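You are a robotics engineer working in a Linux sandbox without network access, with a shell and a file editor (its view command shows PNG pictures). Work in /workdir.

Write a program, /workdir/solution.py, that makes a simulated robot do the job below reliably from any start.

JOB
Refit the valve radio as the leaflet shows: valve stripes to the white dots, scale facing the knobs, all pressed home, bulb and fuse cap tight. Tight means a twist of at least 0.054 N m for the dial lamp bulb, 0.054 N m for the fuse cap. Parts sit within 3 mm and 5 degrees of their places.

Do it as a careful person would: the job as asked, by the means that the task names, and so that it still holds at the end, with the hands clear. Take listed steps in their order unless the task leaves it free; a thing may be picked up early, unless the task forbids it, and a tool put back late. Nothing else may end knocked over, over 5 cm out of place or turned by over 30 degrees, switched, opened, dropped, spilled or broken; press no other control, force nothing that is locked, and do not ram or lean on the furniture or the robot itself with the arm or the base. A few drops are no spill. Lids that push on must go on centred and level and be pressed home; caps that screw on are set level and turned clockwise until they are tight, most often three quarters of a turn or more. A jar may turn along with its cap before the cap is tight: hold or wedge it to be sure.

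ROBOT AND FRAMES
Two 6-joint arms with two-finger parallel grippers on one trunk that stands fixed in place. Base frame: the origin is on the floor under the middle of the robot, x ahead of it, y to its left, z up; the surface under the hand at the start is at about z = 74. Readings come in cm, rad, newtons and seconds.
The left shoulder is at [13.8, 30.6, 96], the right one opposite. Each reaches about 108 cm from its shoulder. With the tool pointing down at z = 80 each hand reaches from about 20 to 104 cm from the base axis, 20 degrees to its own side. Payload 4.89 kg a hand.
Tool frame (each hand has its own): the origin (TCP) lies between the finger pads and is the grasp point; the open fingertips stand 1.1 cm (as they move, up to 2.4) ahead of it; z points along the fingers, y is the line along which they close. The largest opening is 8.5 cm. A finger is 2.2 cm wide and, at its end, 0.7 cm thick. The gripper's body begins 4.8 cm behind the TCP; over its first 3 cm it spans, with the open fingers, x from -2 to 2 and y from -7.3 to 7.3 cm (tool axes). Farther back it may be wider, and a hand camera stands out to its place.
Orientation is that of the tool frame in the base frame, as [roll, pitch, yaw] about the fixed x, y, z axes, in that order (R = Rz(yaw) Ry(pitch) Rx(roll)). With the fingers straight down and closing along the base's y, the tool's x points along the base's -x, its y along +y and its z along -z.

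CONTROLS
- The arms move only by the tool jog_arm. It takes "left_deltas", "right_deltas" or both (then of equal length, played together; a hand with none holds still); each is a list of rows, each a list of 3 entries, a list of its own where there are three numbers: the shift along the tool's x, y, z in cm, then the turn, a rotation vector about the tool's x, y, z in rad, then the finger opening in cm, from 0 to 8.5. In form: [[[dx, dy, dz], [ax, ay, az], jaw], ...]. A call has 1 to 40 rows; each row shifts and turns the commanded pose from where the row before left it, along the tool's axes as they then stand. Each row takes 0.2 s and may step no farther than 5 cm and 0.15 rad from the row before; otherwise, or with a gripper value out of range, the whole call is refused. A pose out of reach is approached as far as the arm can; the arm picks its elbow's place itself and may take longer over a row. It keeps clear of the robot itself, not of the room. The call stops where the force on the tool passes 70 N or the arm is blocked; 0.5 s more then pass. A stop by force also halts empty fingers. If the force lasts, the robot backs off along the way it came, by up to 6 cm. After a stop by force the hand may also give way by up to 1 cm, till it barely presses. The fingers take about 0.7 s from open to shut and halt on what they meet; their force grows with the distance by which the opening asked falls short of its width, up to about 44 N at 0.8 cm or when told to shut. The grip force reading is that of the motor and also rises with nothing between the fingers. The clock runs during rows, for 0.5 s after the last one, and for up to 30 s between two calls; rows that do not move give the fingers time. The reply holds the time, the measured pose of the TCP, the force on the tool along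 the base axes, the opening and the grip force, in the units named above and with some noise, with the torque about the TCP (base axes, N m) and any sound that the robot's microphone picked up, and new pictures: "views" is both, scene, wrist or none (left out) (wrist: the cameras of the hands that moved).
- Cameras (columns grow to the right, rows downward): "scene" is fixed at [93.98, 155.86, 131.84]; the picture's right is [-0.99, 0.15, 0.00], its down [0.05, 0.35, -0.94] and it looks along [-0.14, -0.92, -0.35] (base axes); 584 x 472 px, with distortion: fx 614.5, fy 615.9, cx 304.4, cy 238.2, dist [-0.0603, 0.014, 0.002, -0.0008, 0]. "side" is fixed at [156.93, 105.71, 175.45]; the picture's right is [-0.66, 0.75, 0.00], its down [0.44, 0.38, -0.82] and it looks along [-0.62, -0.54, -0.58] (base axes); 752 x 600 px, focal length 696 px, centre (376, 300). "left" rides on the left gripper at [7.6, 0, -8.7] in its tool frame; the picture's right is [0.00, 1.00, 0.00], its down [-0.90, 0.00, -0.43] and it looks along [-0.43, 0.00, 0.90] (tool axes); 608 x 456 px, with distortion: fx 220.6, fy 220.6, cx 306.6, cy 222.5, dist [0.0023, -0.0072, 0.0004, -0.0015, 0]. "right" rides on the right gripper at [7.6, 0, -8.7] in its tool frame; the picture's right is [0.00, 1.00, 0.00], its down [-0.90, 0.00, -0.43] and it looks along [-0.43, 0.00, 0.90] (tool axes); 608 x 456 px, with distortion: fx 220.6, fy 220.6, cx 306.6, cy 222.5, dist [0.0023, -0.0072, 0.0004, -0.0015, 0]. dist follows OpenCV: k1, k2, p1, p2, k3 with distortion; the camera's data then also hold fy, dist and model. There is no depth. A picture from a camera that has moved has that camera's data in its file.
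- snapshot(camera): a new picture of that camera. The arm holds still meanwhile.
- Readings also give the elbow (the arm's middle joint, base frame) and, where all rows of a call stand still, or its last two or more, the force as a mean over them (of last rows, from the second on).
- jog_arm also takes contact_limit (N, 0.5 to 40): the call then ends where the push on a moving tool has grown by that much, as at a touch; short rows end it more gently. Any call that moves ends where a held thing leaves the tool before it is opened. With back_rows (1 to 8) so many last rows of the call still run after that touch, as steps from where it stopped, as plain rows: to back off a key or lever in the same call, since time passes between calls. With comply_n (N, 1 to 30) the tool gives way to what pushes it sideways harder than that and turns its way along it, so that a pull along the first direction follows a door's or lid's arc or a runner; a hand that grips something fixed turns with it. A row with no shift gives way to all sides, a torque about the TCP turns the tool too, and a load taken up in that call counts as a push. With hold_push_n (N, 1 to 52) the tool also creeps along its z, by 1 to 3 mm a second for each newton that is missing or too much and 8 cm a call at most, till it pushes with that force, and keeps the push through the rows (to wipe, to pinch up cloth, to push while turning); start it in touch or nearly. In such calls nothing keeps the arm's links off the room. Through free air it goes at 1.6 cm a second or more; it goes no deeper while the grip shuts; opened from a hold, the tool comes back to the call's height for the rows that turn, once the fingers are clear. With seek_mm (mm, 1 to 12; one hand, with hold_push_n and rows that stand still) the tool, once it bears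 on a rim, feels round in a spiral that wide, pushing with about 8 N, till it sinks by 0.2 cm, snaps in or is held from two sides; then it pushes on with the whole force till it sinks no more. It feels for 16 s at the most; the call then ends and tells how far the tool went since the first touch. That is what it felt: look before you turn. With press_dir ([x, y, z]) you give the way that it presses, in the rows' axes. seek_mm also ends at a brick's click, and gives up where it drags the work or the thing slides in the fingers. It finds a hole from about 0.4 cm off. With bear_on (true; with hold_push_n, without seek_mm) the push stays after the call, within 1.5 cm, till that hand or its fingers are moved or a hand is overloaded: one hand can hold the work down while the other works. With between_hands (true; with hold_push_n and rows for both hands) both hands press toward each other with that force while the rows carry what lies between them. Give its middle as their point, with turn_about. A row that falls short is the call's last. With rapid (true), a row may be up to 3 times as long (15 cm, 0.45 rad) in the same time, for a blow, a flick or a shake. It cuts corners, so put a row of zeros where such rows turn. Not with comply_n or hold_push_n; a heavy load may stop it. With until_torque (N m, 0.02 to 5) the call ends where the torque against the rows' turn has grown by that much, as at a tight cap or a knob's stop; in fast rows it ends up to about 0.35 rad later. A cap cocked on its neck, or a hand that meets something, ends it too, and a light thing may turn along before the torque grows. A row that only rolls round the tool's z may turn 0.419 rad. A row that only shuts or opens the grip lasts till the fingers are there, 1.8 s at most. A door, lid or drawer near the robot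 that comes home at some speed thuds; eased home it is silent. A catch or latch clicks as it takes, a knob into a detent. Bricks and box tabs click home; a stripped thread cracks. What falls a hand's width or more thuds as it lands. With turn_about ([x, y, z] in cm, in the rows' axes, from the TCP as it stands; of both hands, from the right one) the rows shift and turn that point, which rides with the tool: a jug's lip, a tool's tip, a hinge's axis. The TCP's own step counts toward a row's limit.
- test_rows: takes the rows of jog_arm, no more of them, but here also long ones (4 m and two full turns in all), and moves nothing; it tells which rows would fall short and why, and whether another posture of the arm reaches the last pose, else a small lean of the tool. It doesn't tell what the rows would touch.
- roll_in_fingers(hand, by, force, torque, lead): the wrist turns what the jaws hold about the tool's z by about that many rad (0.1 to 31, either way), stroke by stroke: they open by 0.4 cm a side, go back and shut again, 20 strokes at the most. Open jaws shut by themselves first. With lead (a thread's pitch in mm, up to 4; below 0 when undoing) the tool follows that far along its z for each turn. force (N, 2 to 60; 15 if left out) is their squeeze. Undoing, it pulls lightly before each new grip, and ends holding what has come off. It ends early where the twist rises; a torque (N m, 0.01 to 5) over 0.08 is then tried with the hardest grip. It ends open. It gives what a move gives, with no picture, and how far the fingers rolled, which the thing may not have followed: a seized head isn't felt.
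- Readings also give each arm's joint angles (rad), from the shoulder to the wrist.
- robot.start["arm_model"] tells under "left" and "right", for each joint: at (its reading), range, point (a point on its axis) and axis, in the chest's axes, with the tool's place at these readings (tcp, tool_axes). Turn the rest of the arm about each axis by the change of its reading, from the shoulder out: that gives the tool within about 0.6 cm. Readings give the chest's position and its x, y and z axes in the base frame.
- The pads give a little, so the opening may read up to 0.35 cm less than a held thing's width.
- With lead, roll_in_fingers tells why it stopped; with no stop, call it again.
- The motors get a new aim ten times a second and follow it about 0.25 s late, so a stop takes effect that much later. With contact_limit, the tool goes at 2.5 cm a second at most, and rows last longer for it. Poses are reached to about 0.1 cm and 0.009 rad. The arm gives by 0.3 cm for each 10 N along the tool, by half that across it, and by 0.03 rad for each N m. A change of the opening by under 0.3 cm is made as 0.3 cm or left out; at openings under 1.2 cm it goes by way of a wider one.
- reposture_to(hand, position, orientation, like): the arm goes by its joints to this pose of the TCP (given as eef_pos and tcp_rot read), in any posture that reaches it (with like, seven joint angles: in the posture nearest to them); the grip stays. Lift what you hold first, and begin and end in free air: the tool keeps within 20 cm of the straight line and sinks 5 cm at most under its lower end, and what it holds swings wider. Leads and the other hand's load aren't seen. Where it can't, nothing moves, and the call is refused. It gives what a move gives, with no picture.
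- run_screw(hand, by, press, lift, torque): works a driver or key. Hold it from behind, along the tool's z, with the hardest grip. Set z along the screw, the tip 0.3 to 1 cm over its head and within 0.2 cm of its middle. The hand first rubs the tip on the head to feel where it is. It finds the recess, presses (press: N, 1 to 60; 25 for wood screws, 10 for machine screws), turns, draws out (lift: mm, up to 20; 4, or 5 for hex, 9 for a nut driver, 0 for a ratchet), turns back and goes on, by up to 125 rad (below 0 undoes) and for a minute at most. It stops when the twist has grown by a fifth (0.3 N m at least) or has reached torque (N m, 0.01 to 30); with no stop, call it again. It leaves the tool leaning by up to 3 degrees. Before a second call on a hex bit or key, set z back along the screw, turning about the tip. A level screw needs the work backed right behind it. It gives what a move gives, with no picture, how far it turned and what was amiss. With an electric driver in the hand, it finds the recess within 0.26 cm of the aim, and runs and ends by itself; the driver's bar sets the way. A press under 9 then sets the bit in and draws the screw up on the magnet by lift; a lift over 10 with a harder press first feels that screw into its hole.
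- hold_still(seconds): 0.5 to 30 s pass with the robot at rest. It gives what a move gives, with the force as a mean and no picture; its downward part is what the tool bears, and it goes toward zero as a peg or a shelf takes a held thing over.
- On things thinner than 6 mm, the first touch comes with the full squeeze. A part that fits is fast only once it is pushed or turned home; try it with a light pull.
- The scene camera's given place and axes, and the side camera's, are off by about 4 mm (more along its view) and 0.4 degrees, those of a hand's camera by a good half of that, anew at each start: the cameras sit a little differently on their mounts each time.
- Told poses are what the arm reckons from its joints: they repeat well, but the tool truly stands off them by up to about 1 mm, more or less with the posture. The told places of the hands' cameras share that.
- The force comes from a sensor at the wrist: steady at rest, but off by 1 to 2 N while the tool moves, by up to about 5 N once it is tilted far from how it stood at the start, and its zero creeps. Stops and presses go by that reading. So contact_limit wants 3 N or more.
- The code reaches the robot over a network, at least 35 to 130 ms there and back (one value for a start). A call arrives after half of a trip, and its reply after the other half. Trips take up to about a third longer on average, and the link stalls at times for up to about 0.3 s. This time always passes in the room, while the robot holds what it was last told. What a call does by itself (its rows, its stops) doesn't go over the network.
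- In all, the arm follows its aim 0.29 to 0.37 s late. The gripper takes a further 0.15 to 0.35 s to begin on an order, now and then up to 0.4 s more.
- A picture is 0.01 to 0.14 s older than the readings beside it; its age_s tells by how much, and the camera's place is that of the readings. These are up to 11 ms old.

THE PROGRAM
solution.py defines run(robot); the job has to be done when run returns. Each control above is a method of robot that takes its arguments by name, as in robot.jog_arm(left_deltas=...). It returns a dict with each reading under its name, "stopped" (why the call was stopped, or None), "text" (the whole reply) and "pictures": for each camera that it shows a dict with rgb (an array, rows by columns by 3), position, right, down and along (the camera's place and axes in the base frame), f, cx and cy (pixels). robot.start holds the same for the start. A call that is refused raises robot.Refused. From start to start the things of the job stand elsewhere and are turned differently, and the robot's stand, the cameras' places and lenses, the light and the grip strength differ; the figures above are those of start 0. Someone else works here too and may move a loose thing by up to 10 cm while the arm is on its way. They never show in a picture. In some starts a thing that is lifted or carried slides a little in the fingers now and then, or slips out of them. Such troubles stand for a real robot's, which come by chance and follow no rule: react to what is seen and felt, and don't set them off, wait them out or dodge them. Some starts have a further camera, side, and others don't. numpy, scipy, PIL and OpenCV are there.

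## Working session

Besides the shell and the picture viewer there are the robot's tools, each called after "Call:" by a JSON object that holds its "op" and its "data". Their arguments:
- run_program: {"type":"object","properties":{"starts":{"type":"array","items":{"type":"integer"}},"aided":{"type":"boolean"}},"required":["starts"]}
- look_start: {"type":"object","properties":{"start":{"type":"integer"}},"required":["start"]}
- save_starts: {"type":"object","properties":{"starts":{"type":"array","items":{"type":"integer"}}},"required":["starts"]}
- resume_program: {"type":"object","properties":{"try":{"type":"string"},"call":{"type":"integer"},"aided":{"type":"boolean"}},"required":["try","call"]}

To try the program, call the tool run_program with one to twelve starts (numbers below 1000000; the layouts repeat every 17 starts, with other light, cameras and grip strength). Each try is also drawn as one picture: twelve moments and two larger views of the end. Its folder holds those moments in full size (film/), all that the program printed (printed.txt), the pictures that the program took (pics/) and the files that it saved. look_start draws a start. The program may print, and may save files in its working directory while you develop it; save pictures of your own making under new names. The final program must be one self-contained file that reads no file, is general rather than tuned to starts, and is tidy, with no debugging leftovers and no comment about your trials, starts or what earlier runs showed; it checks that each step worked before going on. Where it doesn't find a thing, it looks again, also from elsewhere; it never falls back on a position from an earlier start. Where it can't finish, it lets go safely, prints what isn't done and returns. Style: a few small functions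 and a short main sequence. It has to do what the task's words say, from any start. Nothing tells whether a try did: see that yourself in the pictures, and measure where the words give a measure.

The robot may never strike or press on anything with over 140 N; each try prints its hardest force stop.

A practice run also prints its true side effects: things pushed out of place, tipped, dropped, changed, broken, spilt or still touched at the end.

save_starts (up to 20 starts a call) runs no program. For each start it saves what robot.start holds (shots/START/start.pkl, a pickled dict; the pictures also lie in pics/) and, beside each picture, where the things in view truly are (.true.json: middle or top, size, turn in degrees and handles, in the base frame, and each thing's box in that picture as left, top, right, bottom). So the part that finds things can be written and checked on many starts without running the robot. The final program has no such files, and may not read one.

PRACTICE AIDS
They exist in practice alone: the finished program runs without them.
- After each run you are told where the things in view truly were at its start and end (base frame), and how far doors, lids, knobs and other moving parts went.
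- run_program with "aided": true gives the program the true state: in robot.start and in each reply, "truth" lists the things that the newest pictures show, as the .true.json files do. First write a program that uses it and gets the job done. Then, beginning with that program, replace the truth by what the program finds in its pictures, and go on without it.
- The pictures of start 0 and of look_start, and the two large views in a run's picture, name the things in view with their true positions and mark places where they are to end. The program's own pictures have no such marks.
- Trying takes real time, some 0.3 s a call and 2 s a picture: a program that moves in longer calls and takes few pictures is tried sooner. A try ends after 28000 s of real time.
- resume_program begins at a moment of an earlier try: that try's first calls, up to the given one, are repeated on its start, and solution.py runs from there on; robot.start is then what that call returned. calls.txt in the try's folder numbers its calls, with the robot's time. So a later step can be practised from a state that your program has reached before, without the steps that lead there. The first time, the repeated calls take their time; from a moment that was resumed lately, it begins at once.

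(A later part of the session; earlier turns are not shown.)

```bash
cd /workdir && cat src/70_handling.py
```

```text
# ---------------------------------------------------------------- deciding where a part goes next

def seat_move(bench, part, options):
    """The best of the grasps with which the part can go straight into its seat."""
    if part.kind.symmetry and not part.roll_known:
        return None
    if part.kind.symmetry and not part.kind.square:
        options = [replace(grasp, cost=grasp.cost + (1 + grasp.hold[1, 0]) / 2 * (part.kind.symmetry == 1))
                   for grasp in options if grasp.hold[2, 2] < -0.9]
    return next(pairings(bench.solids(part), bench.hand.side, part, [grasp for grasp in options if grasp.firm], bench.seats(part)), None)


def staging_move(bench, part, options, goals, onward, away, limit):
    """The best move to one of the goals; its cost, which must be below the limit, includes that of the onward moves from there."""
    side, solids, best, tried = bench.hand.side, bench.solids(part), None, []
    goals = [T for T in goals if bench.has_room(part, T, -0.8) and (away is None or np.linalg.norm(T[:3, 3] - away) > 12)]
    costs = np.array([1 + 0.2 * max(0, np.linalg.norm((T[:3, 3] - shoulder(side))[:2]) - 82) for T in goals])
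    for move in pairings(solids, side, part, options, goals, costs):
        if move.cost > limit or len(tried) > (5 if best else 14):
            break
        if not any(move.goal is T for T in tried):
            tried.append(move.goal)
            here = part.T, part.roll_known
            part.T, part.roll_known = move.goal, True
            further = grasps(solids, side, part)
            for step in onward:
                after = step(bench, part, further)
                if after and move.cost + after.cost < limit:
                    best, limit = replace(move, cost=move.cost + after.cost), move.cost + after.cost - 0.3
                if after:
                    break
            part.T, part.roll_known = here
    return best


def hole_move(bench, part, options, away=None, limit=20.0):
    """The same for standing the part in one of the trays' places."""
    holes = [T @ turn(Z * roll) for T in bench.stands(part) for roll in compass({"coil can": 4, "scale": 1}.get(part.name, 12))]
    if part.name == "capacitor" and not part.roll_known:
        options = [grasp for grasp in options if shows_pins(grasp)] or options
    return staging_move(bench, part, options, holes, [seat_move], away, limit)


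def shows_pins(grasp):
    eye = apply(grasp.hold, CAMERA[:3, 3])
    return np.hypot(eye[0], eye[1]) > 1.6 * eye[2]


def rest_move(bench, part, options, T, away=None, limit=20.0):
    """The same for putting the part, now at T, down elsewhere as it is; one that stands on its head is laid on its side."""
    kind = part.kind
    if T[2, 2] < -0.9:
        ways = [lying(kind, 0, 0, 0, 0, roll) for roll in compass(4)]
    else:
        ways = [set_down(kind, pose(rotation=T[:3, :3]) @ shift(z=-kind.height / 2), 0)]
    goals = [flat(*spot, yaw) @ way for spot in bench.free_spots(part) for yaw in compass(12) for way in ways]
    return staging_move(bench, part, options, goals, [seat_move, hole_move], away, limit)


def next_move(bench, part, options, T, away=None):
    """The first move on the cheapest way to the part's seat, and whether it ends there."""
    best = direct = seat_move(bench, part, options) if away is None else None
    if part.kind.pins or not best and not is_upright(T):
        best = hole_move(bench, part, options, away, best.cost - 1 if best else 20.0) or best
    if not (is_upright(T) and part.kind.pins):
        best = rest_move(bench, part, options, T, away, best.cost - 1.5 if best else 20.0) or best
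    return best, best is direct


# ---------------------------------------------------------------- picking and placing

def close_in(bench, part, grasp, views):
    """Brings the open fingers over the part and corrects its pose by one more picture; tells whether the grasp still has room."""
    hand = bench.hand
    hand.jaw = grasp.width + 2 * grasp.slack
    travel(bench, backed_off(part.T @ grasp.hold, HOVER))
    view = hand.look()
    bench.track(view)
    solids = bench.solids(part)
    T = refit(views + [view], part.kind, part.T, solids, rolling=False)[0]
    if gap(T, part.T)[0] > 0.6 or is_missing(view, part.kind, T, solids):
        raise Trouble("it is no longer where it was")
    part.T = T
    return approach_clearance(solids, hand.side, (T @ grasp.hold)[None], hand.jaw)[0] > -0.05


def pick(bench, part, grasp):
    """Lifts the part; tells whether it came free."""
    hand, tool = bench.hand, part.T @ grasp.hold
    part.tried += (tool,)
    hand.line(backed_off(tool, HOVER - 1), rest=1)
    hand.settle(backed_off(tool, HOVER - 1))
    if hand.play(between(hand.tool, backed_off(tool, 1.5), 0.5) + between(backed_off(tool, 1.5), tool, 0.25), contact_limit=6):
        hand.settle(tool)
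    short = gap(hand.tool, tool)[0]
    if short < 0.35:
        hand.grip(grasp.width - 1.2)
    if short >= 0.35 or abs(hand.opening - grasp.width) > min(0.5, 0.7 * grasp.width):
        hand.grip(grasp.width + 2 * grasp.slack)
        bench.mirages.append((part.name, part.T))
        raise Trouble("the fingers did not close on it" if short < 0.35 else "the fingers met something on their way down")
    tool = backed_off(tool, short * (short > 0.1))
    bench.load, bench.grasp = part, replace(grasp, width=hand.opening, hold=inverse(part.T) @ tool, origin=tool)
    here, part.T = part.T, None
    if not hand.line(shift(z=1.6) @ tool, 0.3, contact_limit=10) and bench.is_holding():
        hand.line(tool, 0.3, contact_limit=6)
        let_go(bench, here)
        return False
    check_load(bench)
    hand.line(shift(z=HOVER) @ tool, 2.0)
    check_load(bench)
    return True


def check_load(bench):
    if not bench.is_holding():
        raise Trouble("it slipped out of the fingers")


def held_pose(view, kind, grasp):
    """Where the picture puts the held part, its height aside. It may have slid the way that is down, or was when it was taken."""
    start = view.tool @ inverse(grasp.hold)
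    pivot = aimed(apply(view.tool, Z * (fingertip(grasp.width) - 1)), start[:3, 2], view.tool[:3, 1])
    ray, was_down = unit(pivot[:3, 3] - view.camera[:3, 3]), view.tool[:3, :3] @ -grasp.origin[2, :3]
    slides = [(0.0, Z)] + list(itertools.product(np.arange(0.3, 1.6, 0.2), [-Z] + [was_down] * int(was_down[2] > -0.9)))
    fits = []
    for length, way in slides:
        place = lambda n, view=None: shift(*length * way) @ pivot @ shift(*n[:3]) @ turn((n[3], n[4], 0)) @ inverse(pivot) @ start
        n = fit_edges([view], kind.pieces, place, (0.01, 0.015, 0.015, 0.005, 0.005), (3, 2))[0]
        doubt = 4 * n[:3] @ n[:3] + (length > 0) * (0.15 + 0.03 * length + 0.1 * (way @ ray) ** 8)
        fits.append((edge_support(view, kind.pieces, place(n)) - doubt, shift(z=-length * way[2]) @ place(n)))
    return max(fits, key=lambda fit: fit[0])[1]


def measure_load(bench):
    """Corrects the hold, and the near fixtures, by a picture."""
    hand, part, grasp = bench.hand, bench.load, bench.grasp
    view, kind = hand.look(), part.kind
    check_load(bench)
    if min(kind.half) > 0.7:
        T = held_pose(view, kind, grasp)
        if kind.symmetry and not kind.square:
            roll = pin_roll([view], kind, T) if shows_pins(grasp) else stripe_roll([view], T) if kind.symmetry == 1 else None
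            if roll is not None:
                T, part.roll_known = T @ turn(Z * roll), True
        grasp.hold = inverse(T) @ view.tool
    bench.track(view)


def let_go(bench, T):
    hand = bench.hand
    bench.load.T, bench.load.rating, bench.load = T, 1.0, None
    hand.grip(bench.grasp.width + 0.8)
    hand.play(between(hand.tool, backed_off(hand.tool, 1.5), 0.75) + between(backed_off(hand.tool, 1.5), backed_off(hand.tool, HOVER), 2.5))


def give_way(hand, force, torque, axis):
    """A small level move that eases the side force on the tool, and the twist about the upright through the point axis."""
    sideways = (0.02 * force[:2] * (abs(force[:2]) > 0.8)).clip(-0.08, 0.08)
    if axis is None:
        return shift(*sideways)
    twist = torque[2] + np.cross(hand.tool[:3, 3] - axis, force)[2] / 100
    twisted = abs(twist) > 0.04 + 0.1 * np.hypot(*hand.tool[:2, 2])
    return shift(*axis) @ flat(*sideways, 0, np.clip(0.1 * twist * twisted, -0.02, 0.02)) @ shift(*-axis)


def ease_down(hand, home, limit, rim=0.0, axis=None):
    """Lowers the tool toward the height home, giving way, till it snaps in or pushes with the limit. It is slow near home and rim.

    Gives the height over home at which it ends, and the way from the TCP to where it then bears."""
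    snaps, untouched = hand.snaps, True
    for count in range(70):
        force, torque, height = hand.force - hand.zero[0], hand.torque - hand.zero[1], hand.tool[2, 3] - home
        room = height if height < rim - 0.45 else height - rim
        if force[2] > limit or height < -0.7 or hand.snaps > snaps and force[2] > 10:
            break
        eased = give_way(hand, force, torque, axis) @ hand.tool
        if untouched and force[2] < 1.5 and room > 0.6:
            untouched = hand.line(shift(z=0.3 - room) @ eased, 0.2, rest=1, contact_limit=4)
        else:
            strained = count < 30 and (gap(eased, hand.tool)[1] > 0.01 or np.linalg.norm(force[:2]) > 4)
            hand.line(shift(z=-0.03 if strained else -np.clip(0.025 * (limit + 1 - force[2]), 0.1, 0.25)) @ eased, rest=1)
    for _ in range(3):
        if hand.force[2] - hand.zero[0][2] > 4:
            hand.line(shift(z=0.028 * (hand.force[2] - hand.zero[0][2] - 2)) @ hand.tool, rest=1)
    return height, 100 * np.cross(Z, torque) / max(force[2], 1)


def hover(hand, tool):
    """Brings the tool to the pose from above, or as near as it gets without touching, and takes the force there as zero."""
    above = shift(z=max(0.0, hand.tool[2, 3] - tool[2, 3])) @ tool
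    hand.tare()
    free = hand.force[2]
    if hand.play(between(hand.tool, above, 1.0) + between(above, tool, 0.3) + [tool], contact_limit=4):
        hand.settle(tool)
    else:
        hand.line(shift(z=0.4) @ hand.tool)
    hand.tare()
    for _ in range(3):
        if hand.force[2] > free + 1.2:
            hand.line(shift(z=0.3) @ hand.tool)
            hand.tare()


def feel_socket(bench, home):
    """Feels the pins into their holes, with a twist each way for a round part; tells whether they went in."""
    hand, kind = bench.hand, bench.load.kind
    sunk = hand.seek()
    level = max(hand.tool[2, 3] + sunk, home + bench.load.depth) - 0.42
    for twist in (0.2, -0.4) * (not kind.square):
        if hand.tool[2, 3] > level:
            axis = shift(*(hand.tool @ inverse(bench.grasp.hold))[:3, 3])
            turns = [axis @ turn(Z * angle) @ inverse(axis) @ hand.tool for angle in np.linspace(0, twist, 1 + int(abs(twist) / 0.033))]
            if not hand.bear([hand.tool] * 5 + turns, 9, until_torque=0.15) or hand.tool[2, 3] < level + 0.15:
                hand.seek()
    return hand.tool[2, 3] < level


def probes(bench, goal, keyed):
    """Offsets (x, y, roll) to try in turn where the held part does not find its place at once."""
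    kind, grasp = bench.load.kind, bench.grasp
    across = unit((goal @ grasp.hold)[:3, 1] * (1, 1, 0))
    along = np.cross(Z, across)
    sizes = [(Z, roll) for roll in {1: (0.3,), 2: (0.4, 0.8, 1.2, 1.55)}[kind.symmetry]] if keyed and not kind.square else []
    sizes += [(across, 0.15), (along, 0.15)] * (kind.half[0] > 5) + [(along, 0.3), (across, 0.3)]
    sizes += [(along, 0.75), (along, 1.2)] * int(grasp.origin[2, :3] @ (goal @ grasp.hold)[2, :3] < 0.9)
    offsets = [sign * size * way for way, size in sizes for sign in (1, -1)]
    tools = np.array([nudged(goal, offset) @ grasp.hold for offset in offsets])
    room = approach_clearance(bench.solids(), bench.hand.side, shift(z=0.5) @ tools, grasp.width + 0.6)
    return [offset for offset, free in zip(offsets, room) if free > -0.1]


def set_in(bench, goal, depth, free, touch, push):
    """Feels the held part into the place at goal, where a miss would stop it depth higher, and pushes it down.

    It may sit lower in the fingers than is known. The scale tries away from an end that is caught."""
    hand, kind, hold = bench.hand, bench.load.kind, bench.grasp.hold
    keyed = len(kind.pins) > 1 and bench.covers("deck", goal[:3, 3])
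    home, offset, around, snaps = (goal @ hold)[2, 3], np.zeros(3), probes(bench, goal, keyed), hand.snaps
    for _ in range(len(around) + 4):
        hover(hand, shift(z=free) @ nudged(goal, offset) @ hold)
        end = 0.0
        if keyed:
            is_in = feel_socket(bench, home)
        else:
            height, lever = ease_down(hand, home, touch, depth)
            is_in, end = -0.6 < height < depth - 0.45 or not depth or hand.snaps > snaps, lever @ goal[:3, 0] * (kind.half[0] > 5)
            if not is_in and height > 0 and kind.half[0] < 5:
                hand.seek()
                is_in = "sank" in hand.stopped and hand.tool[2, 3] > home - 0.6
        check_load(bench)
        if is_in:
            ease_down(hand, home, push, axis=(hand.tool @ inverse(hold))[:3, 3] if keyed else None)
            return
        free = max(free, hand.tool[2, 3] - home + 0.4)
        hand.line(shift(z=home + free - hand.tool[2, 3]) @ hand.tool, 0.5)
        if abs(end) <= 5 and not around:
            break
        offset = offset - 0.14 * np.sign(end) * goal[:3, 0] if abs(end) > 5 else around.pop(0)
    raise Trouble("it did not go in")


def from_above(bench, part, height, opening, rolls=(0,), tilt=0.0):
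    """A roomy tool pose that has the fingertips at this height of the seated part, or None."""
    side, solids = bench.hand.side, bench.solids(*[other for other in bench.parts if other.place == part.place])
    tools = np.array([bench.seats(part)[0] @ flat(0, 0, height, yaw) @ turn(X * (np.pi + tilt)) @ shift(z=-fingertip(opening))
                      for yaw in compass(36)])
    room = np.min([approach_clearance(solids, side, tools @ turn(Z * roll), opening) for roll in rolls], 0)
    wrist = backward(side, np.r_[tools, [bench.hand.tool]])[0][:, 5]
    room[wrist[:-1] - max(rolls) < -ROLL_LIMIT] = -1
    return tools[np.argmax(np.where(room > 0, room.clip(None, 1.0), -9) - 0.05 * abs(wrist[:-1] - wrist[-1]))] if room.max() > 0 else None


def feel_for(bench, part, goal, to_seat):
    """The numbers for set_in: depth, free height, touch and push force."""
    if to_seat:
        return part.depth, part.free, part.touch, part.touch if not part.pressed else 27 if bench.grasp.hold[2, 2] < -0.8 else 18
    sunk = 4.3 if part.name == "scale" else bench.floor(goal[None, :3, 3])[0] - goal[2, 3]
    return (sunk, sunk + 0.4, 3, 3) if sunk > 0.5 else (0, 0.6, 2.2, 2.2)


def deliver(bench, move, to_seat, away=None):
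    """Takes the held part to the move's goal, or to another one if it turns out to sit otherwise in the fingers."""
    part, hand, solids = bench.load, bench.hand, bench.solids()
    for _ in range(3):
        frame = "deck" if to_seat else "tray" if bench.covers("tray", move.goal[:3, 3]) else "rack"
        feel, local = feel_for(bench, part, move.goal, to_seat), inverse(bench.frames[frame]) @ move.goal
        travel(bench, shift(z=feel[1] + 1.7) @ move.goal @ bench.grasp.hold)
        if feel[0]:
            measure_load(bench)
        goal = bench.frames[frame] @ local
        if not part.kind.square and not (to_seat and part.kind.symmetry):
            goal = goal @ turn(Z * yaw_of(move.hold @ inverse(bench.grasp.hold)))
        tool = goal @ bench.grasp.hold
        if gap(tool, hand.tool)[1] < 0.3 and approach_clearance(solids, hand.side, tool[None], move.width + 0.6)[0] > -0.1:
            part.tried += (tool,)
            set_in(bench, goal, *feel)
            let_go(bench, goal)
            return to_seat
        move, to_seat = next_move(bench, part, [bench.grasp], goal, away)
        if move is None:
            break
    raise Trouble("there is no place to which this hold can take it")


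def put_back(bench):
    """Sets the held part down where it was taken from."""
    hand, part, grasp = bench.hand, bench.load, bench.grasp
    goal = grasp.origin @ inverse(grasp.hold)
    feel = feel_for(bench, part, goal, gap(goal, bench.seats(part)[0])[0] < 1.5)
    travel(bench, shift(z=feel[1] + 1.7) @ grasp.origin)
    try:
        set_in(bench, goal, *feel)
    except Trouble:
        ease_down(hand, grasp.origin[2, 3], 3)
    let_go(bench, goal)


# ---------------------------------------------------------------- freeing a part that can't be grasped

def drag_tool(bench, part, start, stroke):
    """A pose in which the shut fingertips bear on the lying part's top, and which stays clear over the stroke.

    Where the part's middle is out of reach, its end nearest to the shoulder will do."""
    kind, side, solids = part.kind, bench.hand.side, bench.solids(part)
    low, high = kind.bands[0][1:] if kind.bands else (0, kind.height)
    points = apply(start, np.outer([(low + high) / 2 + 0.4 * (len(kind.bands) > 1), low + 0.7, high - 0.7], Z))
    points[:, 2] = 2 * points[:, 2] - bench.floor(points[0])
    if not kind.square and abs(unit(stroke) @ start[:3, 2]) < 0.5:
        points = points[:1] - unit(stroke) * min(0.5, np.linalg.norm(stroke) / 4)
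    inward = 0.7 * kind.square * unit((shoulder(side) - points[0]) * (1, 1, 0))
    nearest = min(points, key=lambda point: np.linalg.norm(point - shoulder(side)))
    for spot, tilts, yaws in ((points[0], (0, 15, 30, 45), 24), (points[0] + inward, range(20, 62, 2), 96), (nearest + inward, range(30, 70, 2), 96)):
        leans = [turn(Y * -np.radians(tilt)) @ turn(X * np.pi) @ shift(1.1 * (tilt > 0), 0, -fingertip(0)) @ turn(Z * camera)
                 for tilt in tilts for camera in (0, np.pi)]
        tools = (np.array([flat(*spot, yaw) for yaw in compass(yaws)])[:, None] @ leans).reshape(-1, 4, 4)
        for share in (0, 0.5, 1):
            tools = tools[approach_clearance(solids, side, shift(*stroke * share - 0.15 * Z) @ tools, 0.0) > 0]
        if len(tools):
            room = np.min([approach_clearance(solids, side, shift(*stroke * share) @ tools, 0.0) for share in (0, 1)], 0)
            costs = np.arccos(-tools[:, 2, 2].clip(-1, 1)) + 0.3 * abs(tools[:, :3, 1] @ start[:3, 2]) + 2 * (0.5 - room).clip(0)
            return tools[(costs + strain(backward(side, tools)[0]) / 3).argmin()]
    return None


def drag_ways(bench, part):
    """Lists of one or two straight legs, along and across the part or the rack, the shortest first."""
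    own = np.arctan2(part.T[1, 2], part.T[0, 2])
    askew = (yaw_of(bench.frames["rack"]) - own + np.pi / 4) % (np.pi / 2) - np.pi / 4
    yaws = [own] + [own + askew] * int(abs(askew) > 0.03 and (part.kind.square or abs(askew) < 0.3))
    yaws += [yaw + np.pi / 2 for yaw in yaws] * part.kind.square
    both_ways = lambda *lengths: [0] + [sign * length for length in lengths for sign in (1, -1)]
    steps = itertools.product(both_ways(0.8, 1.5, 2.5, 4), both_ways(1.5, 3, 5, 7, 10, 13, 16, 19, 22, 25))
    for (a, b), yaw in itertools.product(sorted(steps, key=lambda step: 2.5 * abs(step[0]) + abs(step[1]))[1:], yaws):
        across, along = a * heading(yaw + np.pi / 2), b * heading(yaw)
        yield from [[across, along], [along, across]] if a and b else [[across + along]]


def drag_plan(bench, part):
    """The tool's pose, its stroke and the part's shift for the first leg of the shortest drag after which it can be grasped.

    Where the hand has no room for any whole leg, the beginning of one will do."""
    solids, moved, begun = bench.solids(part), lambda offset: shift(*offset) @ part.T, None
    gearing = lambda leg: 1 if part.kind.square or abs(unit(leg) @ part.T[:3, 2]) > 0.5 else 2
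    stroke_of = lambda leg, most=10.0: leg * gearing(leg) * min(1, (most if gearing(leg) == 1 else 1.6) / np.linalg.norm(leg))
    has_room = functools.cache(lambda *offset: bench.has_room(part, moved(offset), 0.3))
    is_free = functools.cache(lambda *offset: any(grasp.slack > 0.3 for grasp in grasps(solids, bench.hand.side, replace(part, T=moved(offset)))))
    tool_for = functools.cache(lambda stop, stroke: drag_tool(bench, part, moved(stop), np.array(stroke)))
    for legs in drag_ways(bench, part):
        stops = np.cumsum([0 * Z] + legs, 0)
        way = [T[:3, 3].round(1) for A, B in zip(stops, stops[1:]) for T in between(shift(*A), shift(*B), 1.5)]
        if bench.on_table(part.middle + stops[-1]) and all(has_room(*offset) for offset in way) and is_free(*way[-1]):
            first, short = stroke_of(legs[0]), stroke_of(legs[0], 1.5)
            if all(tool_for(tuple(stop), tuple(stroke_of(leg))) is not None for stop, leg in zip(stops, legs)):
                return tool_for(tuple(stops[0]), tuple(first)), first, first / gearing(legs[0])
            if begun is None and len(legs) == 1 and tool_for(tuple(stops[0]), tuple(short)) is not None:
                begun = tool_for(tuple(stops[0]), tuple(short)), short, short / gearing(legs[0])
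    return begun


def drag(bench, part, tool, stroke, result):
    hand = bench.hand
    hand.jaw = 0.0
    travel(bench, shift(z=3) @ tool)
    hand.line(shift(z=0.6) @ tool, 1.0, rest=1)
    hand.tare()
    if hand.line(shift(z=-0.5) @ tool, 0.1, contact_limit=3):
        raise Trouble("the fingertips did not find it")
    end = shift(*stroke) @ hand.tool
    hand.bear([hand.tool] * 3 + between(hand.tool, end, max(0.2, np.linalg.norm(stroke) / 30)) + [end] * 2, 3.5)
    part.T, part.roll_known = shift(*result) @ part.T, False
    hand.play(between(hand.tool, shift(z=0.6) @ hand.tool, 0.2) + [shift(z=3) @ hand.tool])


def in_the_way(bench, part):
    """Of the loose parts round it that were not moved for it yet, the nearest that can be grasped, or else the nearest of all."""
    apart = lambda other: np.linalg.norm((other.middle - part.middle)[:2])
    others = [other for other in bench.parts if other.T is not None and not other.fitted and other not in (part, *part.cleared)]
    others = sorted((other for other in others if apart(other) < 25), key=apart)
    return next((other for other in others if grasps(bench.solids(other), bench.hand.side, other)), others[0] if others else None)


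def advance(bench, part, away=None):
    """Handles the part once: drags it free, clears a neighbour away or carries it on. Tells whether it is in its seat."""
    views = inspect(bench, part)
    for _ in range(3):
        options = grasps(bench.solids(part), bench.hand.side, part)
        move, to_seat = next_move(bench, part, options, part.T, away)
        if not move or close_in(bench, part, move, views):
            break
    if move and pick(bench, part, move):
        return deliver(bench, move, to_seat, away)
    if move and gap(part.T, bench.seats(part)[0])[0] > 1.0:
        raise Trouble("it is held fast")
    if move:
        return True
    plan = None if is_on_end(part.T) or len(options) > 30 else drag_plan(bench, part)
    if plan:
        drag(bench, part, *plan)
        return False
    other = in_the_way(bench, part) if away is None else None
    if other is None:
        raise Trouble("the fingers can't get at it")
    before = other.middle
    advance(bench, other, part.middle)
    part.cleared += (other,) * int(np.linalg.norm(other.middle - before) > 10.5)
    return False
```

```bash
cd /workdir && cat dbg.py dbg_wraps.py pl.sh sm.py rp.py 2>&1 | head -220
```

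```text
# ---- development logging (not part of the final program)
import pickle,time,os,traceback,copy,io
np.set_printoptions(precision=2,suppress=True,linewidth=220)
def _off(r): return type(r).__name__=='Replay'
class _Rec:
    def __init__(s,robot,n=0):
        s.r,s.n,s.t,s.truth=robot,n,robot.start['time'],{}
        s.start,s.Refused=robot.start,robot.Refused
        s.f=open('log.pkl','wb') if not _off(robot) else None
        s.put('start',{},robot.start)
    def put(s,name,kw,d):
        s.t=d.get('time',s.t)
        if d.get('truth') and name in('snapshot','start'):
            s.truth.update({k:t for k,t in s.truth.items()});names=[t['name'] for t in d['truth']]
            for i,t in enumerate(d['truth']): s.truth[t['name']+str(names[:i].count(t['name']))]=t
        s.last=d
        if s.f:
            e=dict(d);e['pictures']={k:dict(p,rgb=cv2.imencode('.png',np.ascontiguousarray(p['rgb']))[1].tobytes()) for k,p in (d.get('pictures') or {}).items()}
            pickle.dump((s.n,name,kw,e),s.f);s.f.flush()
    def __getattr__(s,name):
        def call(**kw):
            if s.t>OPT.get('until',1e9)+200: raise SystemError('out of time')
            d=getattr(s.r,name)(**kw);s.n+=1;s.put(name,kw,d)
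            x=[l for l in d.get('text','').split('\n') if l.startswith('heard')]
            if x: _log('   ',*x)
            return d
        return call
_R=None;_depth=[0];_LOG=None
def _log(*a):
    global _LOG
    line='%4d %4.0fs c%3.0f '%(_R.n,_R.t,time.process_time())+'  '*_depth[0]+' '.join(map(str,a))
    if _off(_R.r): __import__("sys").stdout.write(line+"\n")
    else:
        _LOG=_LOG or open('log.txt','w');_LOG.write(line+'\n');_LOG.flush()
def _p(T):
    if T is None: return 'None'
    return '(%.2f %.2f %.2f %s)'%(*T[:3,3],('up yaw%.0f tilt%.1f'%(np.degrees(yaw_of(T)),np.degrees(np.arccos(min(1,T[2,2]))))) if T[2,2]>.9 else 'ax%.0f el%.0f'%(np.degrees(np.arctan2(T[1,2],T[0,2])),np.degrees(np.arcsin(T[2,2]))))
def _g(m):
    if m is None: return 'None'
    return 'tilt%.0f z%.1f x%.1f w%.2f sl%.1f c%.1f goal%s'%(np.degrees(np.arccos(np.clip(-m.hold[2,2],-1,1))),m.hold[2,3],np.hypot(*m.hold[:2,3]),m.width,m.slack,m.cost,_p(m.goal))
def _wrap(name,before=None,after=None):
    f=globals().get(name) if '.' not in name else getattr(globals()[name.split('.')[0]],name.split('.')[1])
    if f is None: return
    def g(*a,**k):
        if before: _log(name,before(*a,**k))
        _depth[0]+=bool(before)
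        try: r=f(*a,**k)
        except Trouble as e:
            if not getattr(e,'seen',0): _log('!!',name,e);e.seen=1
            raise
        finally: _depth[0]-=bool(before)
        if after: _log(name+' ->',after(r,*a,**k))
        return r
    if '.' in name: setattr(globals()[name.split('.')[0]],name.split('.')[1],g)
    else: globals()[name]=g
def _err(part):
    "nearest truth item of that name"
    if part.T is None: return ''
    key={'plug':'plug','fuse':'mains','bulb':'#','fuse cap':'#'}.get(part.name,part.name)
    c=[t for n,t in _R.truth.items() if key in n and 'centre' in t]
    if not c: return ''
    t=min(c,key=lambda t:np.linalg.norm(part.middle-t['centre']))
    return 'err%s tyaw%s ttilt%s'%(part.middle-t['centre'],t.get('yaw'),t.get('tilt'))
def _dump(bench,tag):
    if _off(_R.r) and not os.environ.get('DUMP'): return
    r=bench.hand.robot;bench.hand.robot=None;rep=bench.hand.reply;bench.hand.reply=None
    d=dict(n=_R.n,hand=dict(bench.hand.__dict__),parts=[dict(p.__dict__,cleared=()) for p in bench.parts],rest={k:v for k,v in bench.__dict__.items() if k not in('hand','parts','load','grasp','gripped')})
    d['truth']=_R.truth
    if bench.load: d['load']=bench.parts.index(bench.load),dict(bench.grasp.__dict__)
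    pickle.dump(d,open(f'{OPT.get("dir",".")}/state_{tag}.pkl','wb'));bench.hand.robot,bench.hand.reply=r,rep
def _restore(robot,f):
    d=pickle.load(open(f,'rb'));hand=Hand.__new__(Hand);hand.__dict__.update(d['hand']);hand.robot=robot
    if not _off(robot.r): hand.read(robot.start)
    bench=Bench(hand);bench.__dict__.update(d['rest'])
    for p,q in zip(bench.parts,d['parts']):
        for k in q:
            if k not in('place','home','depth','free','touch','pressed'): setattr(p,k,q[k])
    if 'load' in d: bench.load,bench.grasp=bench.parts[d['load'][0]],Grasp(**d['load'][1])
    robot.truth=d.get('truth',robot.truth);robot.n=d['n'];return bench
exec(open('/workdir/dbg_wraps.py').read())
_run=run
class _GiveUp(BaseException): pass
_troubles=[0];_recover=recover
def recover(*a,**k):
    _troubles[0]+=1
    try: _recover(*a,**k)
    finally:
        if _troubles[0]>=OPT.get('troubles',99): raise _GiveUp()
def run(robot):
    global _R
    _R=_Rec(robot)
    if not _off(robot): open('opt.txt','w').write(repr(OPT))
    try:
        if 'state' in OPT or 'only' in OPT or 'upto' in OPT:
            if 'state' in OPT: bench=_restore(_R,OPT['state'].replace('/workdir/','') if _off(robot) else OPT['state'])
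            else:
                bench=overview([Hand(_R,'left'),Hand(_R,'right')]);calibrate(bench);survey(bench)
            only=OPT.get('only',range(OPT.get('upto',19)))
            if isinstance(only,dict): only=only.get(int((OPT.get('dir') or os.getcwd()).split('start')[-1].split('_')[0]),range(19))
            failed=[]
            for i,part in enumerate(bench.parts):
                if not part.fitted and i in only:
                    _troubles[0]=0
                    try:
                        if _R.t>OPT.get('until',1e9): raise Trouble('late')
                        fit(bench,part)
                    except (Trouble,_GiveUp) as e: failed.append(part.name);_log('GAVE UP',part.name,e)
            print('failed',failed)
            withdraw(bench)
            _dump(bench,'end')
            if 'collect' in OPT: _collect(bench)
        else: _run(_R)
    except Exception: 
        print(traceback.format_exc()[-300:]);_log(traceback.format_exc())
    print('calls',_R.n,'time',_R.t,'cpu',round(time.process_time()))
def _collect(bench):
    names={'aerial':'aerial','coil can':'coil','capacitor':'capac','detector':'detector','output':'output','rectifier':'rectifier','mixer':'mixer','amplifier':'amplifier','plug':'plug','fuse':'mains'}
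    pts=[(np.array(t['centre'],float),t['tilt']<30) for t in _R.start['truth'] if any(k in t['name'] for k in names.values())]
    pts+=[(p.middle,is_upright(p.T)) for p in (bench.parts[5],bench.parts[11],bench.parts[15],bench.parts[16]) if p.T is not None]
    for p in bench.parts:
        if p.T is not None and np.linalg.norm(p.middle-bench.frames['deck'][:3,3])>55: p.T=None
    for m,up in pts:
        side=unit((shoulder(bench.hand.side)-m)*(1,1,0))
        try: look_at(bench,m,Z*15+11*side if up else Z*18)
        except Trouble as e: _log('no look',m)
_wrap('overview',lambda h:'',lambda b,h:(b.hand.name,{k:_p(v) for k,v in b.frames.items()}))
_wrap('calibrate',None,lambda r,b:(b.hand.mount[:3,3],rotvec(b.hand.mount)*57.3,_p(b.frames['deck']),[(t['centre'],t['yaw']) for n,t in _R.truth.items() if 'chassis' in n]))
_wrap('survey',lambda b,*a:'',lambda r,b,*a:({k:_p(v) for k,v in b.frames.items()},len(b.bystanders)))
_wrap('Bench.find_parts',None,lambda r,b,ps,*a:('\n'+' '*22).join(f'{p.name} {_p(p.T)} r{p.rating:.2f} {_err(p)}' for p in ps))
_wrap('inspect',lambda b,p:(_dump(b,'i%d'%_R.n),p.name)[1],lambda r,b,p:f'{_p(p.T)} roll_known {p.roll_known} {_err(p)}')
_nm=next_move
def next_move(b,*a,**k): _dump(b,'n%d'%_R.n);return _nm(b,*a,**k)
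_wrap('next_move',None,lambda r,b,p,o,*a:f'{len(o)} options; {_g(r[0])} seat={r[1]}')
_wrap('close_in',None,lambda r,b,p,*a:f'{r} {_p(p.T)} {_err(p)}')
_wrap('Hand.seek',None,lambda r,h:'sunk %.2f at %s %s'%(r,h.tool[:3,3],h.stopped[:50]))
_wrap('feel_socket',None,lambda r,b,home:'%s H %.2f %s'%(r,b.hand.tool[2,3]-home,_p(b.hand.tool@inverse(b.grasp.hold))))
_wrap('put_back',lambda b:'')
_wrap('pick',lambda b,p,g:_g(g),lambda r,b,*a:f'{r} open {b.hand.opening}')
def _ml(b): _dump(b,'m%d'%_R.n);_ml.h=b.grasp.hold.copy();_ml.d=b.frames['deck'].copy();return ''
_wrap('measure_load',_ml,lambda r,b:f'hold change {(_ml.h@inverse(b.grasp.hold))[:3,3]} {rotvec(_ml.h@inverse(b.grasp.hold))*57.3} deck {(inverse(_ml.d)@b.frames["deck"])[:3,3]} {_err(replace(b.load,T=b.hand.tool@inverse(b.grasp.hold)))}')
_wrap('set_in',lambda b,g,*a:(_p(g),np.round(a,2).tolist()))
_wrap('ease_down',None,lambda r,h,*a,**k:f'height {r[0]:.2f} lever {r[1][:2]} at {h.tool[:3,3]}')
_wrap('in_the_way',None,lambda r,*a:r and r.name)
_wrap('drag_plan',None,lambda r,*a:r and r[1:])
_wrap('drag',lambda *a:'')
_wrap('screw_tight',lambda *a:'',lambda r,b,p:f'ok {p.screwed:.1f}')
_wrap('recover',lambda *a:'')
def _fit(b,p): _dump(b,'%02d'%b.parts.index(p));return '#%d %s'%(b.parts.index(p),p.name)
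_wrap('fit',_fit)
_wrap('Bench.find_fixtures',None,lambda r,b,*a:{k:np.round(v,2).tolist() for k,v in b.scores.items()})
_wrap('travel')
_wrap('press_home',lambda *a:'')
_wrap('stripe_roll',None,lambda r,v,T,*a:r if r is None else '%.0f -> %s'%(np.degrees(r),_p(T@turn(Z*r))))
_wrap('pin_roll',None,lambda r,v,k,T,*a:r if r is None else '%.0f -> %s'%(np.degrees(r),_p(T@turn(Z*r))))
#!/bin/bash
# pl.sh RUN START N [lines]: log of part N (survey listings dropped)
sed -n "/fit #$3 /,/fit #$(($3+1)) /p" runs/$(printf %03d $1)_start$2/log.txt | grep -v '^      *[a-z]' | sed 's/ c *[0-9]* / /; s/  */ /g; s/Bench.find_parts ->/found/; s/roll_known/rk/; s/ up yaw/ y/g; s/ tilt0.0)/)/g; s/hold change/dh/' | grep -v 'measure_load $\| inspect [a-z]\| pick tilt\| recover $' | sed "s/np.float64//g; s/9999999[0-9]*//g" | cut -c1-${W:-170} | head -${4:-40}
"one line per part: time, #seeks, #picks, troubles"
import sys,glob,re
for run in sorted(glob.glob('runs/%03d_start*'%int(sys.argv[1]))):
    if len(sys.argv)>2 and run.split('start')[-1] not in sys.argv[2:]: continue
    L=open(run+'/log.txt').read();out=[]
    for ch in re.split(r'(?m)^(?=.* fit #)',L)[1:]:
        nm=ch.split('fit #')[1].split('\n')[0];ts=re.findall(r'(?m)^ *\d+ +(\d+)s',ch)
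        c=lambda k:ch.count(k)
        f=[('p',c('pick ->'),2),('d',c(' drag \n')+c(' drag  \n'),0),('x',c('feel_socket -> False'),0),('P',c('press_home '),0+('fuse'==nm.split(' ',1)[1])),('!',c('!!'),0),('S',c(' survey \n'),0),('w',c('in_the_way'),0),('e',c('ease_down')-2*c(' set_in ('),2)]
        s=''.join(k+str(v) for k,v,n in f if v>n)
        if s or int(ts[-1])-int(ts[0])>200: out.append(f'{nm.split()[0]}{nm.split()[1][:3]}:{s}/{int(ts[-1])-int(ts[0])}s')
    print(run[-3:].lstrip('rt'),'L%d'%(int(run.split('start')[-1])%17),*out,set(re.findall(r'heard: (.*)',L)) - {'snap'})
import replay,numpy as np,cv2,sys,pickle,glob,time
sys.tracebacklimit=-0 or 6
from mont import mont
G=replay.env();globals().update({k:v for k,v in G.items() if k[:2]!='__'});P=G['_p']
def label(im,t): im=im.copy();cv2.putText(im,str(t),(3,13),0,.42,(0,0,0),3);cv2.putText(im,str(t),(3,13),0,.42,(0,255,255),1);return im
def draw(view,items=(),zoom=3,half=None,centre=None,gamma=.7):
    im=(255*(view.rgb/255)**gamma).astype('u1')[:,:,::-1]
    if half:
        c=np.round(view.project(np.array(centre,float))).astype(int);o=c-half
        im=cv2.warpAffine(im,np.array([[1.,0,-o[0]],[0,1,-o[1]]]),(2*half,2*half))
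    else:o=np.zeros(2)
    im=cv2.resize(im,None,fx=zoom,fy=zoom,interpolation=cv2.INTER_CUBIC)
    for pieces,T in items:
        pts,n=outline(view,pieces,T)
        for u in (view.project(apply(T,pts))-o+.5)*zoom-.5:
            if 0<=u[0]<im.shape[1]-1 and 0<=u[1]<im.shape[0]-1: im[int(u[1]+.5),int(u[0]+.5)]=(0,255,0)
    return im
def pk(f): return pickle.load(open(f,'rb'))
def RUN(n,s=''): return glob.glob(f'runs/{n:03d}_start{s}'+('*' if s=='' else ''))[0]
def dr(view,items=(),zoom=4,half=50,centre=None,gamma=.7):
    im=draw(view,items,zoom,half,centre,gamma);m=(im==(0,255,0)).all(-1);im[cv2.dilate(m.astype('u1'),np.ones((2,2)))>0]=(0,255,0);return im
def ST(n,s,tag):
    run=RUN(n,s);return run,replay.state(G,run,tag)
```

```bash
cd /workdir && python sm.py 34 2>&1 | cut -c1-260 | tail -70
```

```text
85 L0 1sca:P1/113s 3coi:P1/90s 4cap:p3!1/171s 5bul:/237s 8rec:p3d1/241s 9mix:p3/180s set()
86 L1 0aer:p3d1!1/330s 2coi:p3/179s 4cap:p4/251s 9mix:p4/268s 14plu:p3P1/249s 15fus:p4!4S2/995s 16kno:S1/181s {'thud'}
87 L2 0aer:p4/300s 2coi:S1/193s 4cap:d1!4S16/1086s 9mix:d1S2w4/296s 11scr:S1/188s 12scr:!4S17/1146s {'thud'}
88 L3 1sca:P1e3/129s 3coi:P1/97s 5bul:/247s 6det:p3/197s 8rec:p3/217s 12scr:!1/88s 14plu:d1/77s set()
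89 L4 0aer:p3/245s 2coi:p3/163s 4cap:p3/188s 9mix:d1S2w4/237s 14plu:p3/222s 15fus:/248s {'thud'}
90 L5 1sca:P1/109s 2coi:P1/174s 3coi:P1/84s 5bul:/270s 7out:p3/176s 8rec:p3/187s 10amp:p3d1/203s 14plu:d2x2P1/247s 15fus:/210s 16kno:!1/90s set()
91 L6 1sca:P1/117s 3coi:P1/134s 5bul:/366s 8rec:p3d3S1/355s 9mix:p3d1/225s 10amp:p3/181s 14plu:d2P1/207s set()
92 L7 1sca:P1/102s 2coi:p3d1!1/203s 5bul:d1/306s 8rec:p3/227s 10amp:p3/201s 12scr:S1/105s 14plu:P1/138s 15fus:/205s set()
93 L8 0aer:!4S9/721s 2coi:P1/165s 4cap:p4!2S1/397s 9mix:S1/195s 11scr:p5!4S2e12/1080s 12scr:!3S9/652s {'thud'}
94 L9 1sca:P1/112s 2coi:P1/87s 3coi:P1!1/112s 4cap:p3d1/188s 5bul:/324s 6det:p3/217s 15fus:/214s set()
95 L10 1sca:P1/121s 2coi:P1/137s 3coi:P1/92s 4cap:p3d2!1/285s 5bul:/245s 6det:p3d2/249s 7out:p5/347s 8rec:p3/212s 10amp:p3/201s 14plu:P1/99s set()
97 L12 1sca:P1e4/148s 3coi:P1/91s 5bul:/267s 7out:p3d2/247s 8rec:p3/213s set()
```

```bash
cd /workdir && W=190 ./pl.sh 34 86 15 70; echo; W=190 ./pl.sh 34 93 0 30
```

```text
 801 1615s fit #15 fuse cap
 805 1622s found fuse cap (46.36 18.24 76.20 y-150) r1.00 
 805 1622s inspect -> (46.36 18.24 76.20 y-150) rk True 
 805 1622s next_move -> 1191 options; tilt0 z2.9 x0.0 w2.22 sl0.7 c-0.2 goal(77.53 44.05 80.50 y-120) seat=True
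 807 1627s close_in -> True (46.36 18.22 76.20 y-150) 
 818 1644s pick -> True open 2.16
 819 1647s heard: thud
 820 1649s DROP fuse cap [77.55 44.08 89.86]
 826 1658s found fuse cap (73.02 29.24 78.60 y-0) r0.52 
 830 1670s found fuse cap (72.99 29.34 78.60 y-0) r0.63 
 830 1670s inspect -> (72.99 29.34 78.60 y-0) rk True 
 830 1670s next_move -> 863 options; tilt0 z2.9 x0.0 w2.22 sl0.7 c-0.2 goal(77.49 44.03 80.50 y30) seat=True
 832 1680s close_in -> True (73.03 29.37 78.60 y0) 
 843 1696s pick -> True open 2.16
 845 1698s measure_load -> dh [ 0. 0. -0.] [ 0.04 -0.03 -0. ] deck [-0.03 0.08 0. ] 
 845 1698s set_in ('(77.57 43.99 80.50 y30)', [1.5, 2.0, 2.5, 2.5])
 866 1724s ease_down -> height 0.36 lever [ 0.47 -3.72] at [77.69 44.05 83.79]
 868 1726s ease_down -> height 0.36 lever [ 0. -5.33] at [77.71 44.08 83.79]
 870 1730s screw_tight 
 917 1930s !! screw_tight it did not get tight
 923 1939s found fuse cap (77.61 44.11 80.90 y30) r0.72 
 923 1939s inspect -> (77.61 44.11 80.90 y30) rk True 
 923 1939s next_move -> 2943 options; tilt15 z1.3 x0.1 w2.22 sl0.7 c-0.2 goal(77.56 44.00 80.50 y30) seat=True
 925 1948s close_in -> True (77.59 44.12 80.90 y30) 
 931 1959s pick -> True open 2.16
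 933 1960s measure_load -> dh [-0.01 0. -0.01] [-0.03 -0.16 -0. ] deck [-0.03 -0.04 0. ] 
 933 1960s set_in ('(77.57 44.05 80.50 y30)', [1.5, 2.0, 2.5, 2.5])
 947 1978s ease_down -> height 0.30 lever [-2.67 0.67] at [77.72 44.1 82.12]
 947 1978s ease_down -> height 0.30 lever [-2.67 0.67] at [77.72 44.1 82.12]
 949 1981s screw_tight 
 995 2182s !! screw_tight it did not get tight
 997 2184s survey 
1025 2221s found scale (44.08 4.37 76.20 y119) r0.98 err[-0.12 -0.03 0. ] tyaw119.0 ttilt0
1025 2221s survey -> ({'deck': '(73.35 28.51 78.60 y-135)', 'rack': '(90.08 54.80 76.40 y-135)', 'tray': '(48.74 6.94 76.20 y-150)', 'leaflet': '(83.83 13.16 74.00 y-140)', 'spare': '(105.62
1029 2254s found fuse cap (27.75 27.59 75.11 ax126 el-0) r0.66 
1033 2271s found fuse cap (15.05 19.08 75.11 ax-19 el-0) r0.51 
1037 2286s found fuse cap None r0.51 
1037 2286s survey 
1065 2327s found scale (44.20 4.29 76.20 y119) r1.00 err[ 0. -0.11 0. ] tyaw119.0 ttilt0
1065 2327s survey -> ({'deck': '(73.35 28.51 78.60 y-135)', 'rack': '(90.08 54.80 76.40 y-135)', 'tray': '(48.74 6.94 76.20 y-150)', 'leaflet': '(83.83 13.16 74.00 y-140)', 'spare': '(105.62
1071 2353s found fuse cap (77.38 43.97 80.90 y-135) r0.66 
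1071 2353s inspect -> (77.38 43.97 80.90 y-135) rk True 
1071 2353s next_move -> 2786 options; tilt15 z1.3 x0.1 w2.22 sl0.7 c-0.2 goal(77.56 44.03 80.50 y-135) seat=True
1073 2366s close_in -> True (77.38 43.96 80.90 y-135) 
1084 2382s pick -> True open 2.16
1086 2384s measure_load -> dh [-0. 0. -0.] [-0.09 -0.04 0. ] deck [ 0.01 -0. 0. ] 
1086 2384s set_in ('(77.55 44.03 80.50 y-135)', [1.5, 2.0, 2.5, 2.5])
1105 2407s ease_down -> height 0.37 lever [-0.21 0. ] at [77.41 44.11 82.19]
1105 2407s ease_down -> height 0.37 lever [-0.71 1.07] at [77.41 44.11 82.19]
1107 2410s screw_tight 
1151 2608s !! screw_tight it did not get tight
1153 2610s GAVE UP fuse cap 
1153 2610s fit #16 knob

 53 83s fit #0 aerial
 57 118s found aerial (102.81 51.17 75.10 y-135) r1.00 err[0.11 0.07 0. ] tyaw-45.0 ttilt0
 57 118s inspect -> (102.81 51.17 75.10 y-135) rk True err[0.11 0.07 0. ] tyaw-45.0 ttilt0
 57 118s next_move -> 514 options; tilt30 z8.3 x0.3 w1.00 sl0.7 c0.3 goal(90.68 32.47 77.35 y165) seat=True
 59 126s close_in -> True (102.81 51.18 75.10 y-135) err[0.11 0.08 0. ] tyaw-45.0 ttilt0
 67 139s pick -> True open 0.99
 68 142s heard: thud
 69 143s DROP aerial [90.5 32.63 94.02]
 75 155s found aerial None r1.00 
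 75 155s survey 
 103 201s found aerial (40.03 33.97 74.88 ax42 el-2) r0.35 err[-56.64 3.5 -1.77] tyaw-156.0 ttilt114
 103 201s survey -> ({'deck': '(73.40 28.46 78.60 y-135)', 'rack': '(90.11 54.82 76.40 y-135)', 'tray': '(47.09 6.79 76.20 y-148)', 'leaflet': '(87.49 11.89 74.00 y-136)', 'spare': '(105.68 
 107 237s found aerial None r0.35 
 107 237s survey 
 135 283s found aerial (67.81 41.60 74.88 ax77 el-2) r0.40 err[-31.46 12.67 -1.77] tyaw-156.0 ttilt114
 135 283s survey -> ({'deck': '(73.40 28.46 78.60 y-135)', 'rack': '(90.11 54.82 76.40 y-135)', 'tray': '(47.09 6.79 76.20 y-148)', 'leaflet': '(87.49 11.89 74.00 y-136)', 'spare': '(105.68 
 141 317s found aerial None r0.40 
 141 317s survey 
 169 362s found aerial (40.58 0.35 74.88 ax125 el-2) r0.29 err[-62.67 -29.34 -1.77] tyaw-156.0 ttilt114
 169 362s survey -> ({'deck': '(73.45 28.48 78.60 y-135)', 'rack': '(90.15 54.90 76.40 y-135)', 'tray': '(47.09 6.79 76.20 y-148)', 'leaflet': '(87.49 11.89 74.00 y-136)', 'spare': '(105.68 
 173 391s found aerial None r0.29 
 173 391s survey 
 201 432s found aerial None r0.29 
 201 432s survey -> ({'deck': '(73.45 28.48 78.60 y-135)', 'rack': '(90.15 54.90 76.40 y-135)', 'tray': '(47.12 6.88 76.20 y-148)', 'leaflet': '(87.49 11.89 74.00 y-136)', 'spare': '(105.68 
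 203 455s survey 
 231 494s found aerial (42.52 -2.82 74.88 ax125 el-2) r0.33 err[-60.76 -32.53 -1.77] tyaw-156.0 ttilt114
 231 494s survey -> ({'deck': '(73.45 28.48 78.60 y-135)', 'rack': '(90.15 54.90 76.40 y-135)', 'tray': '(47.12 6.88 76.20 y-148)', 'leaflet': '(87.49 11.89 74.00 y-136)', 'spare': '(105.68 
 235 521s found aerial None r0.33 
 235 521s survey 
 263 563s found aerial (15.86 15.04 74.88 ax-86 el-2) r0.35 err[-84.19 -23.75 -1.77] tyaw-156.0 ttilt114
```

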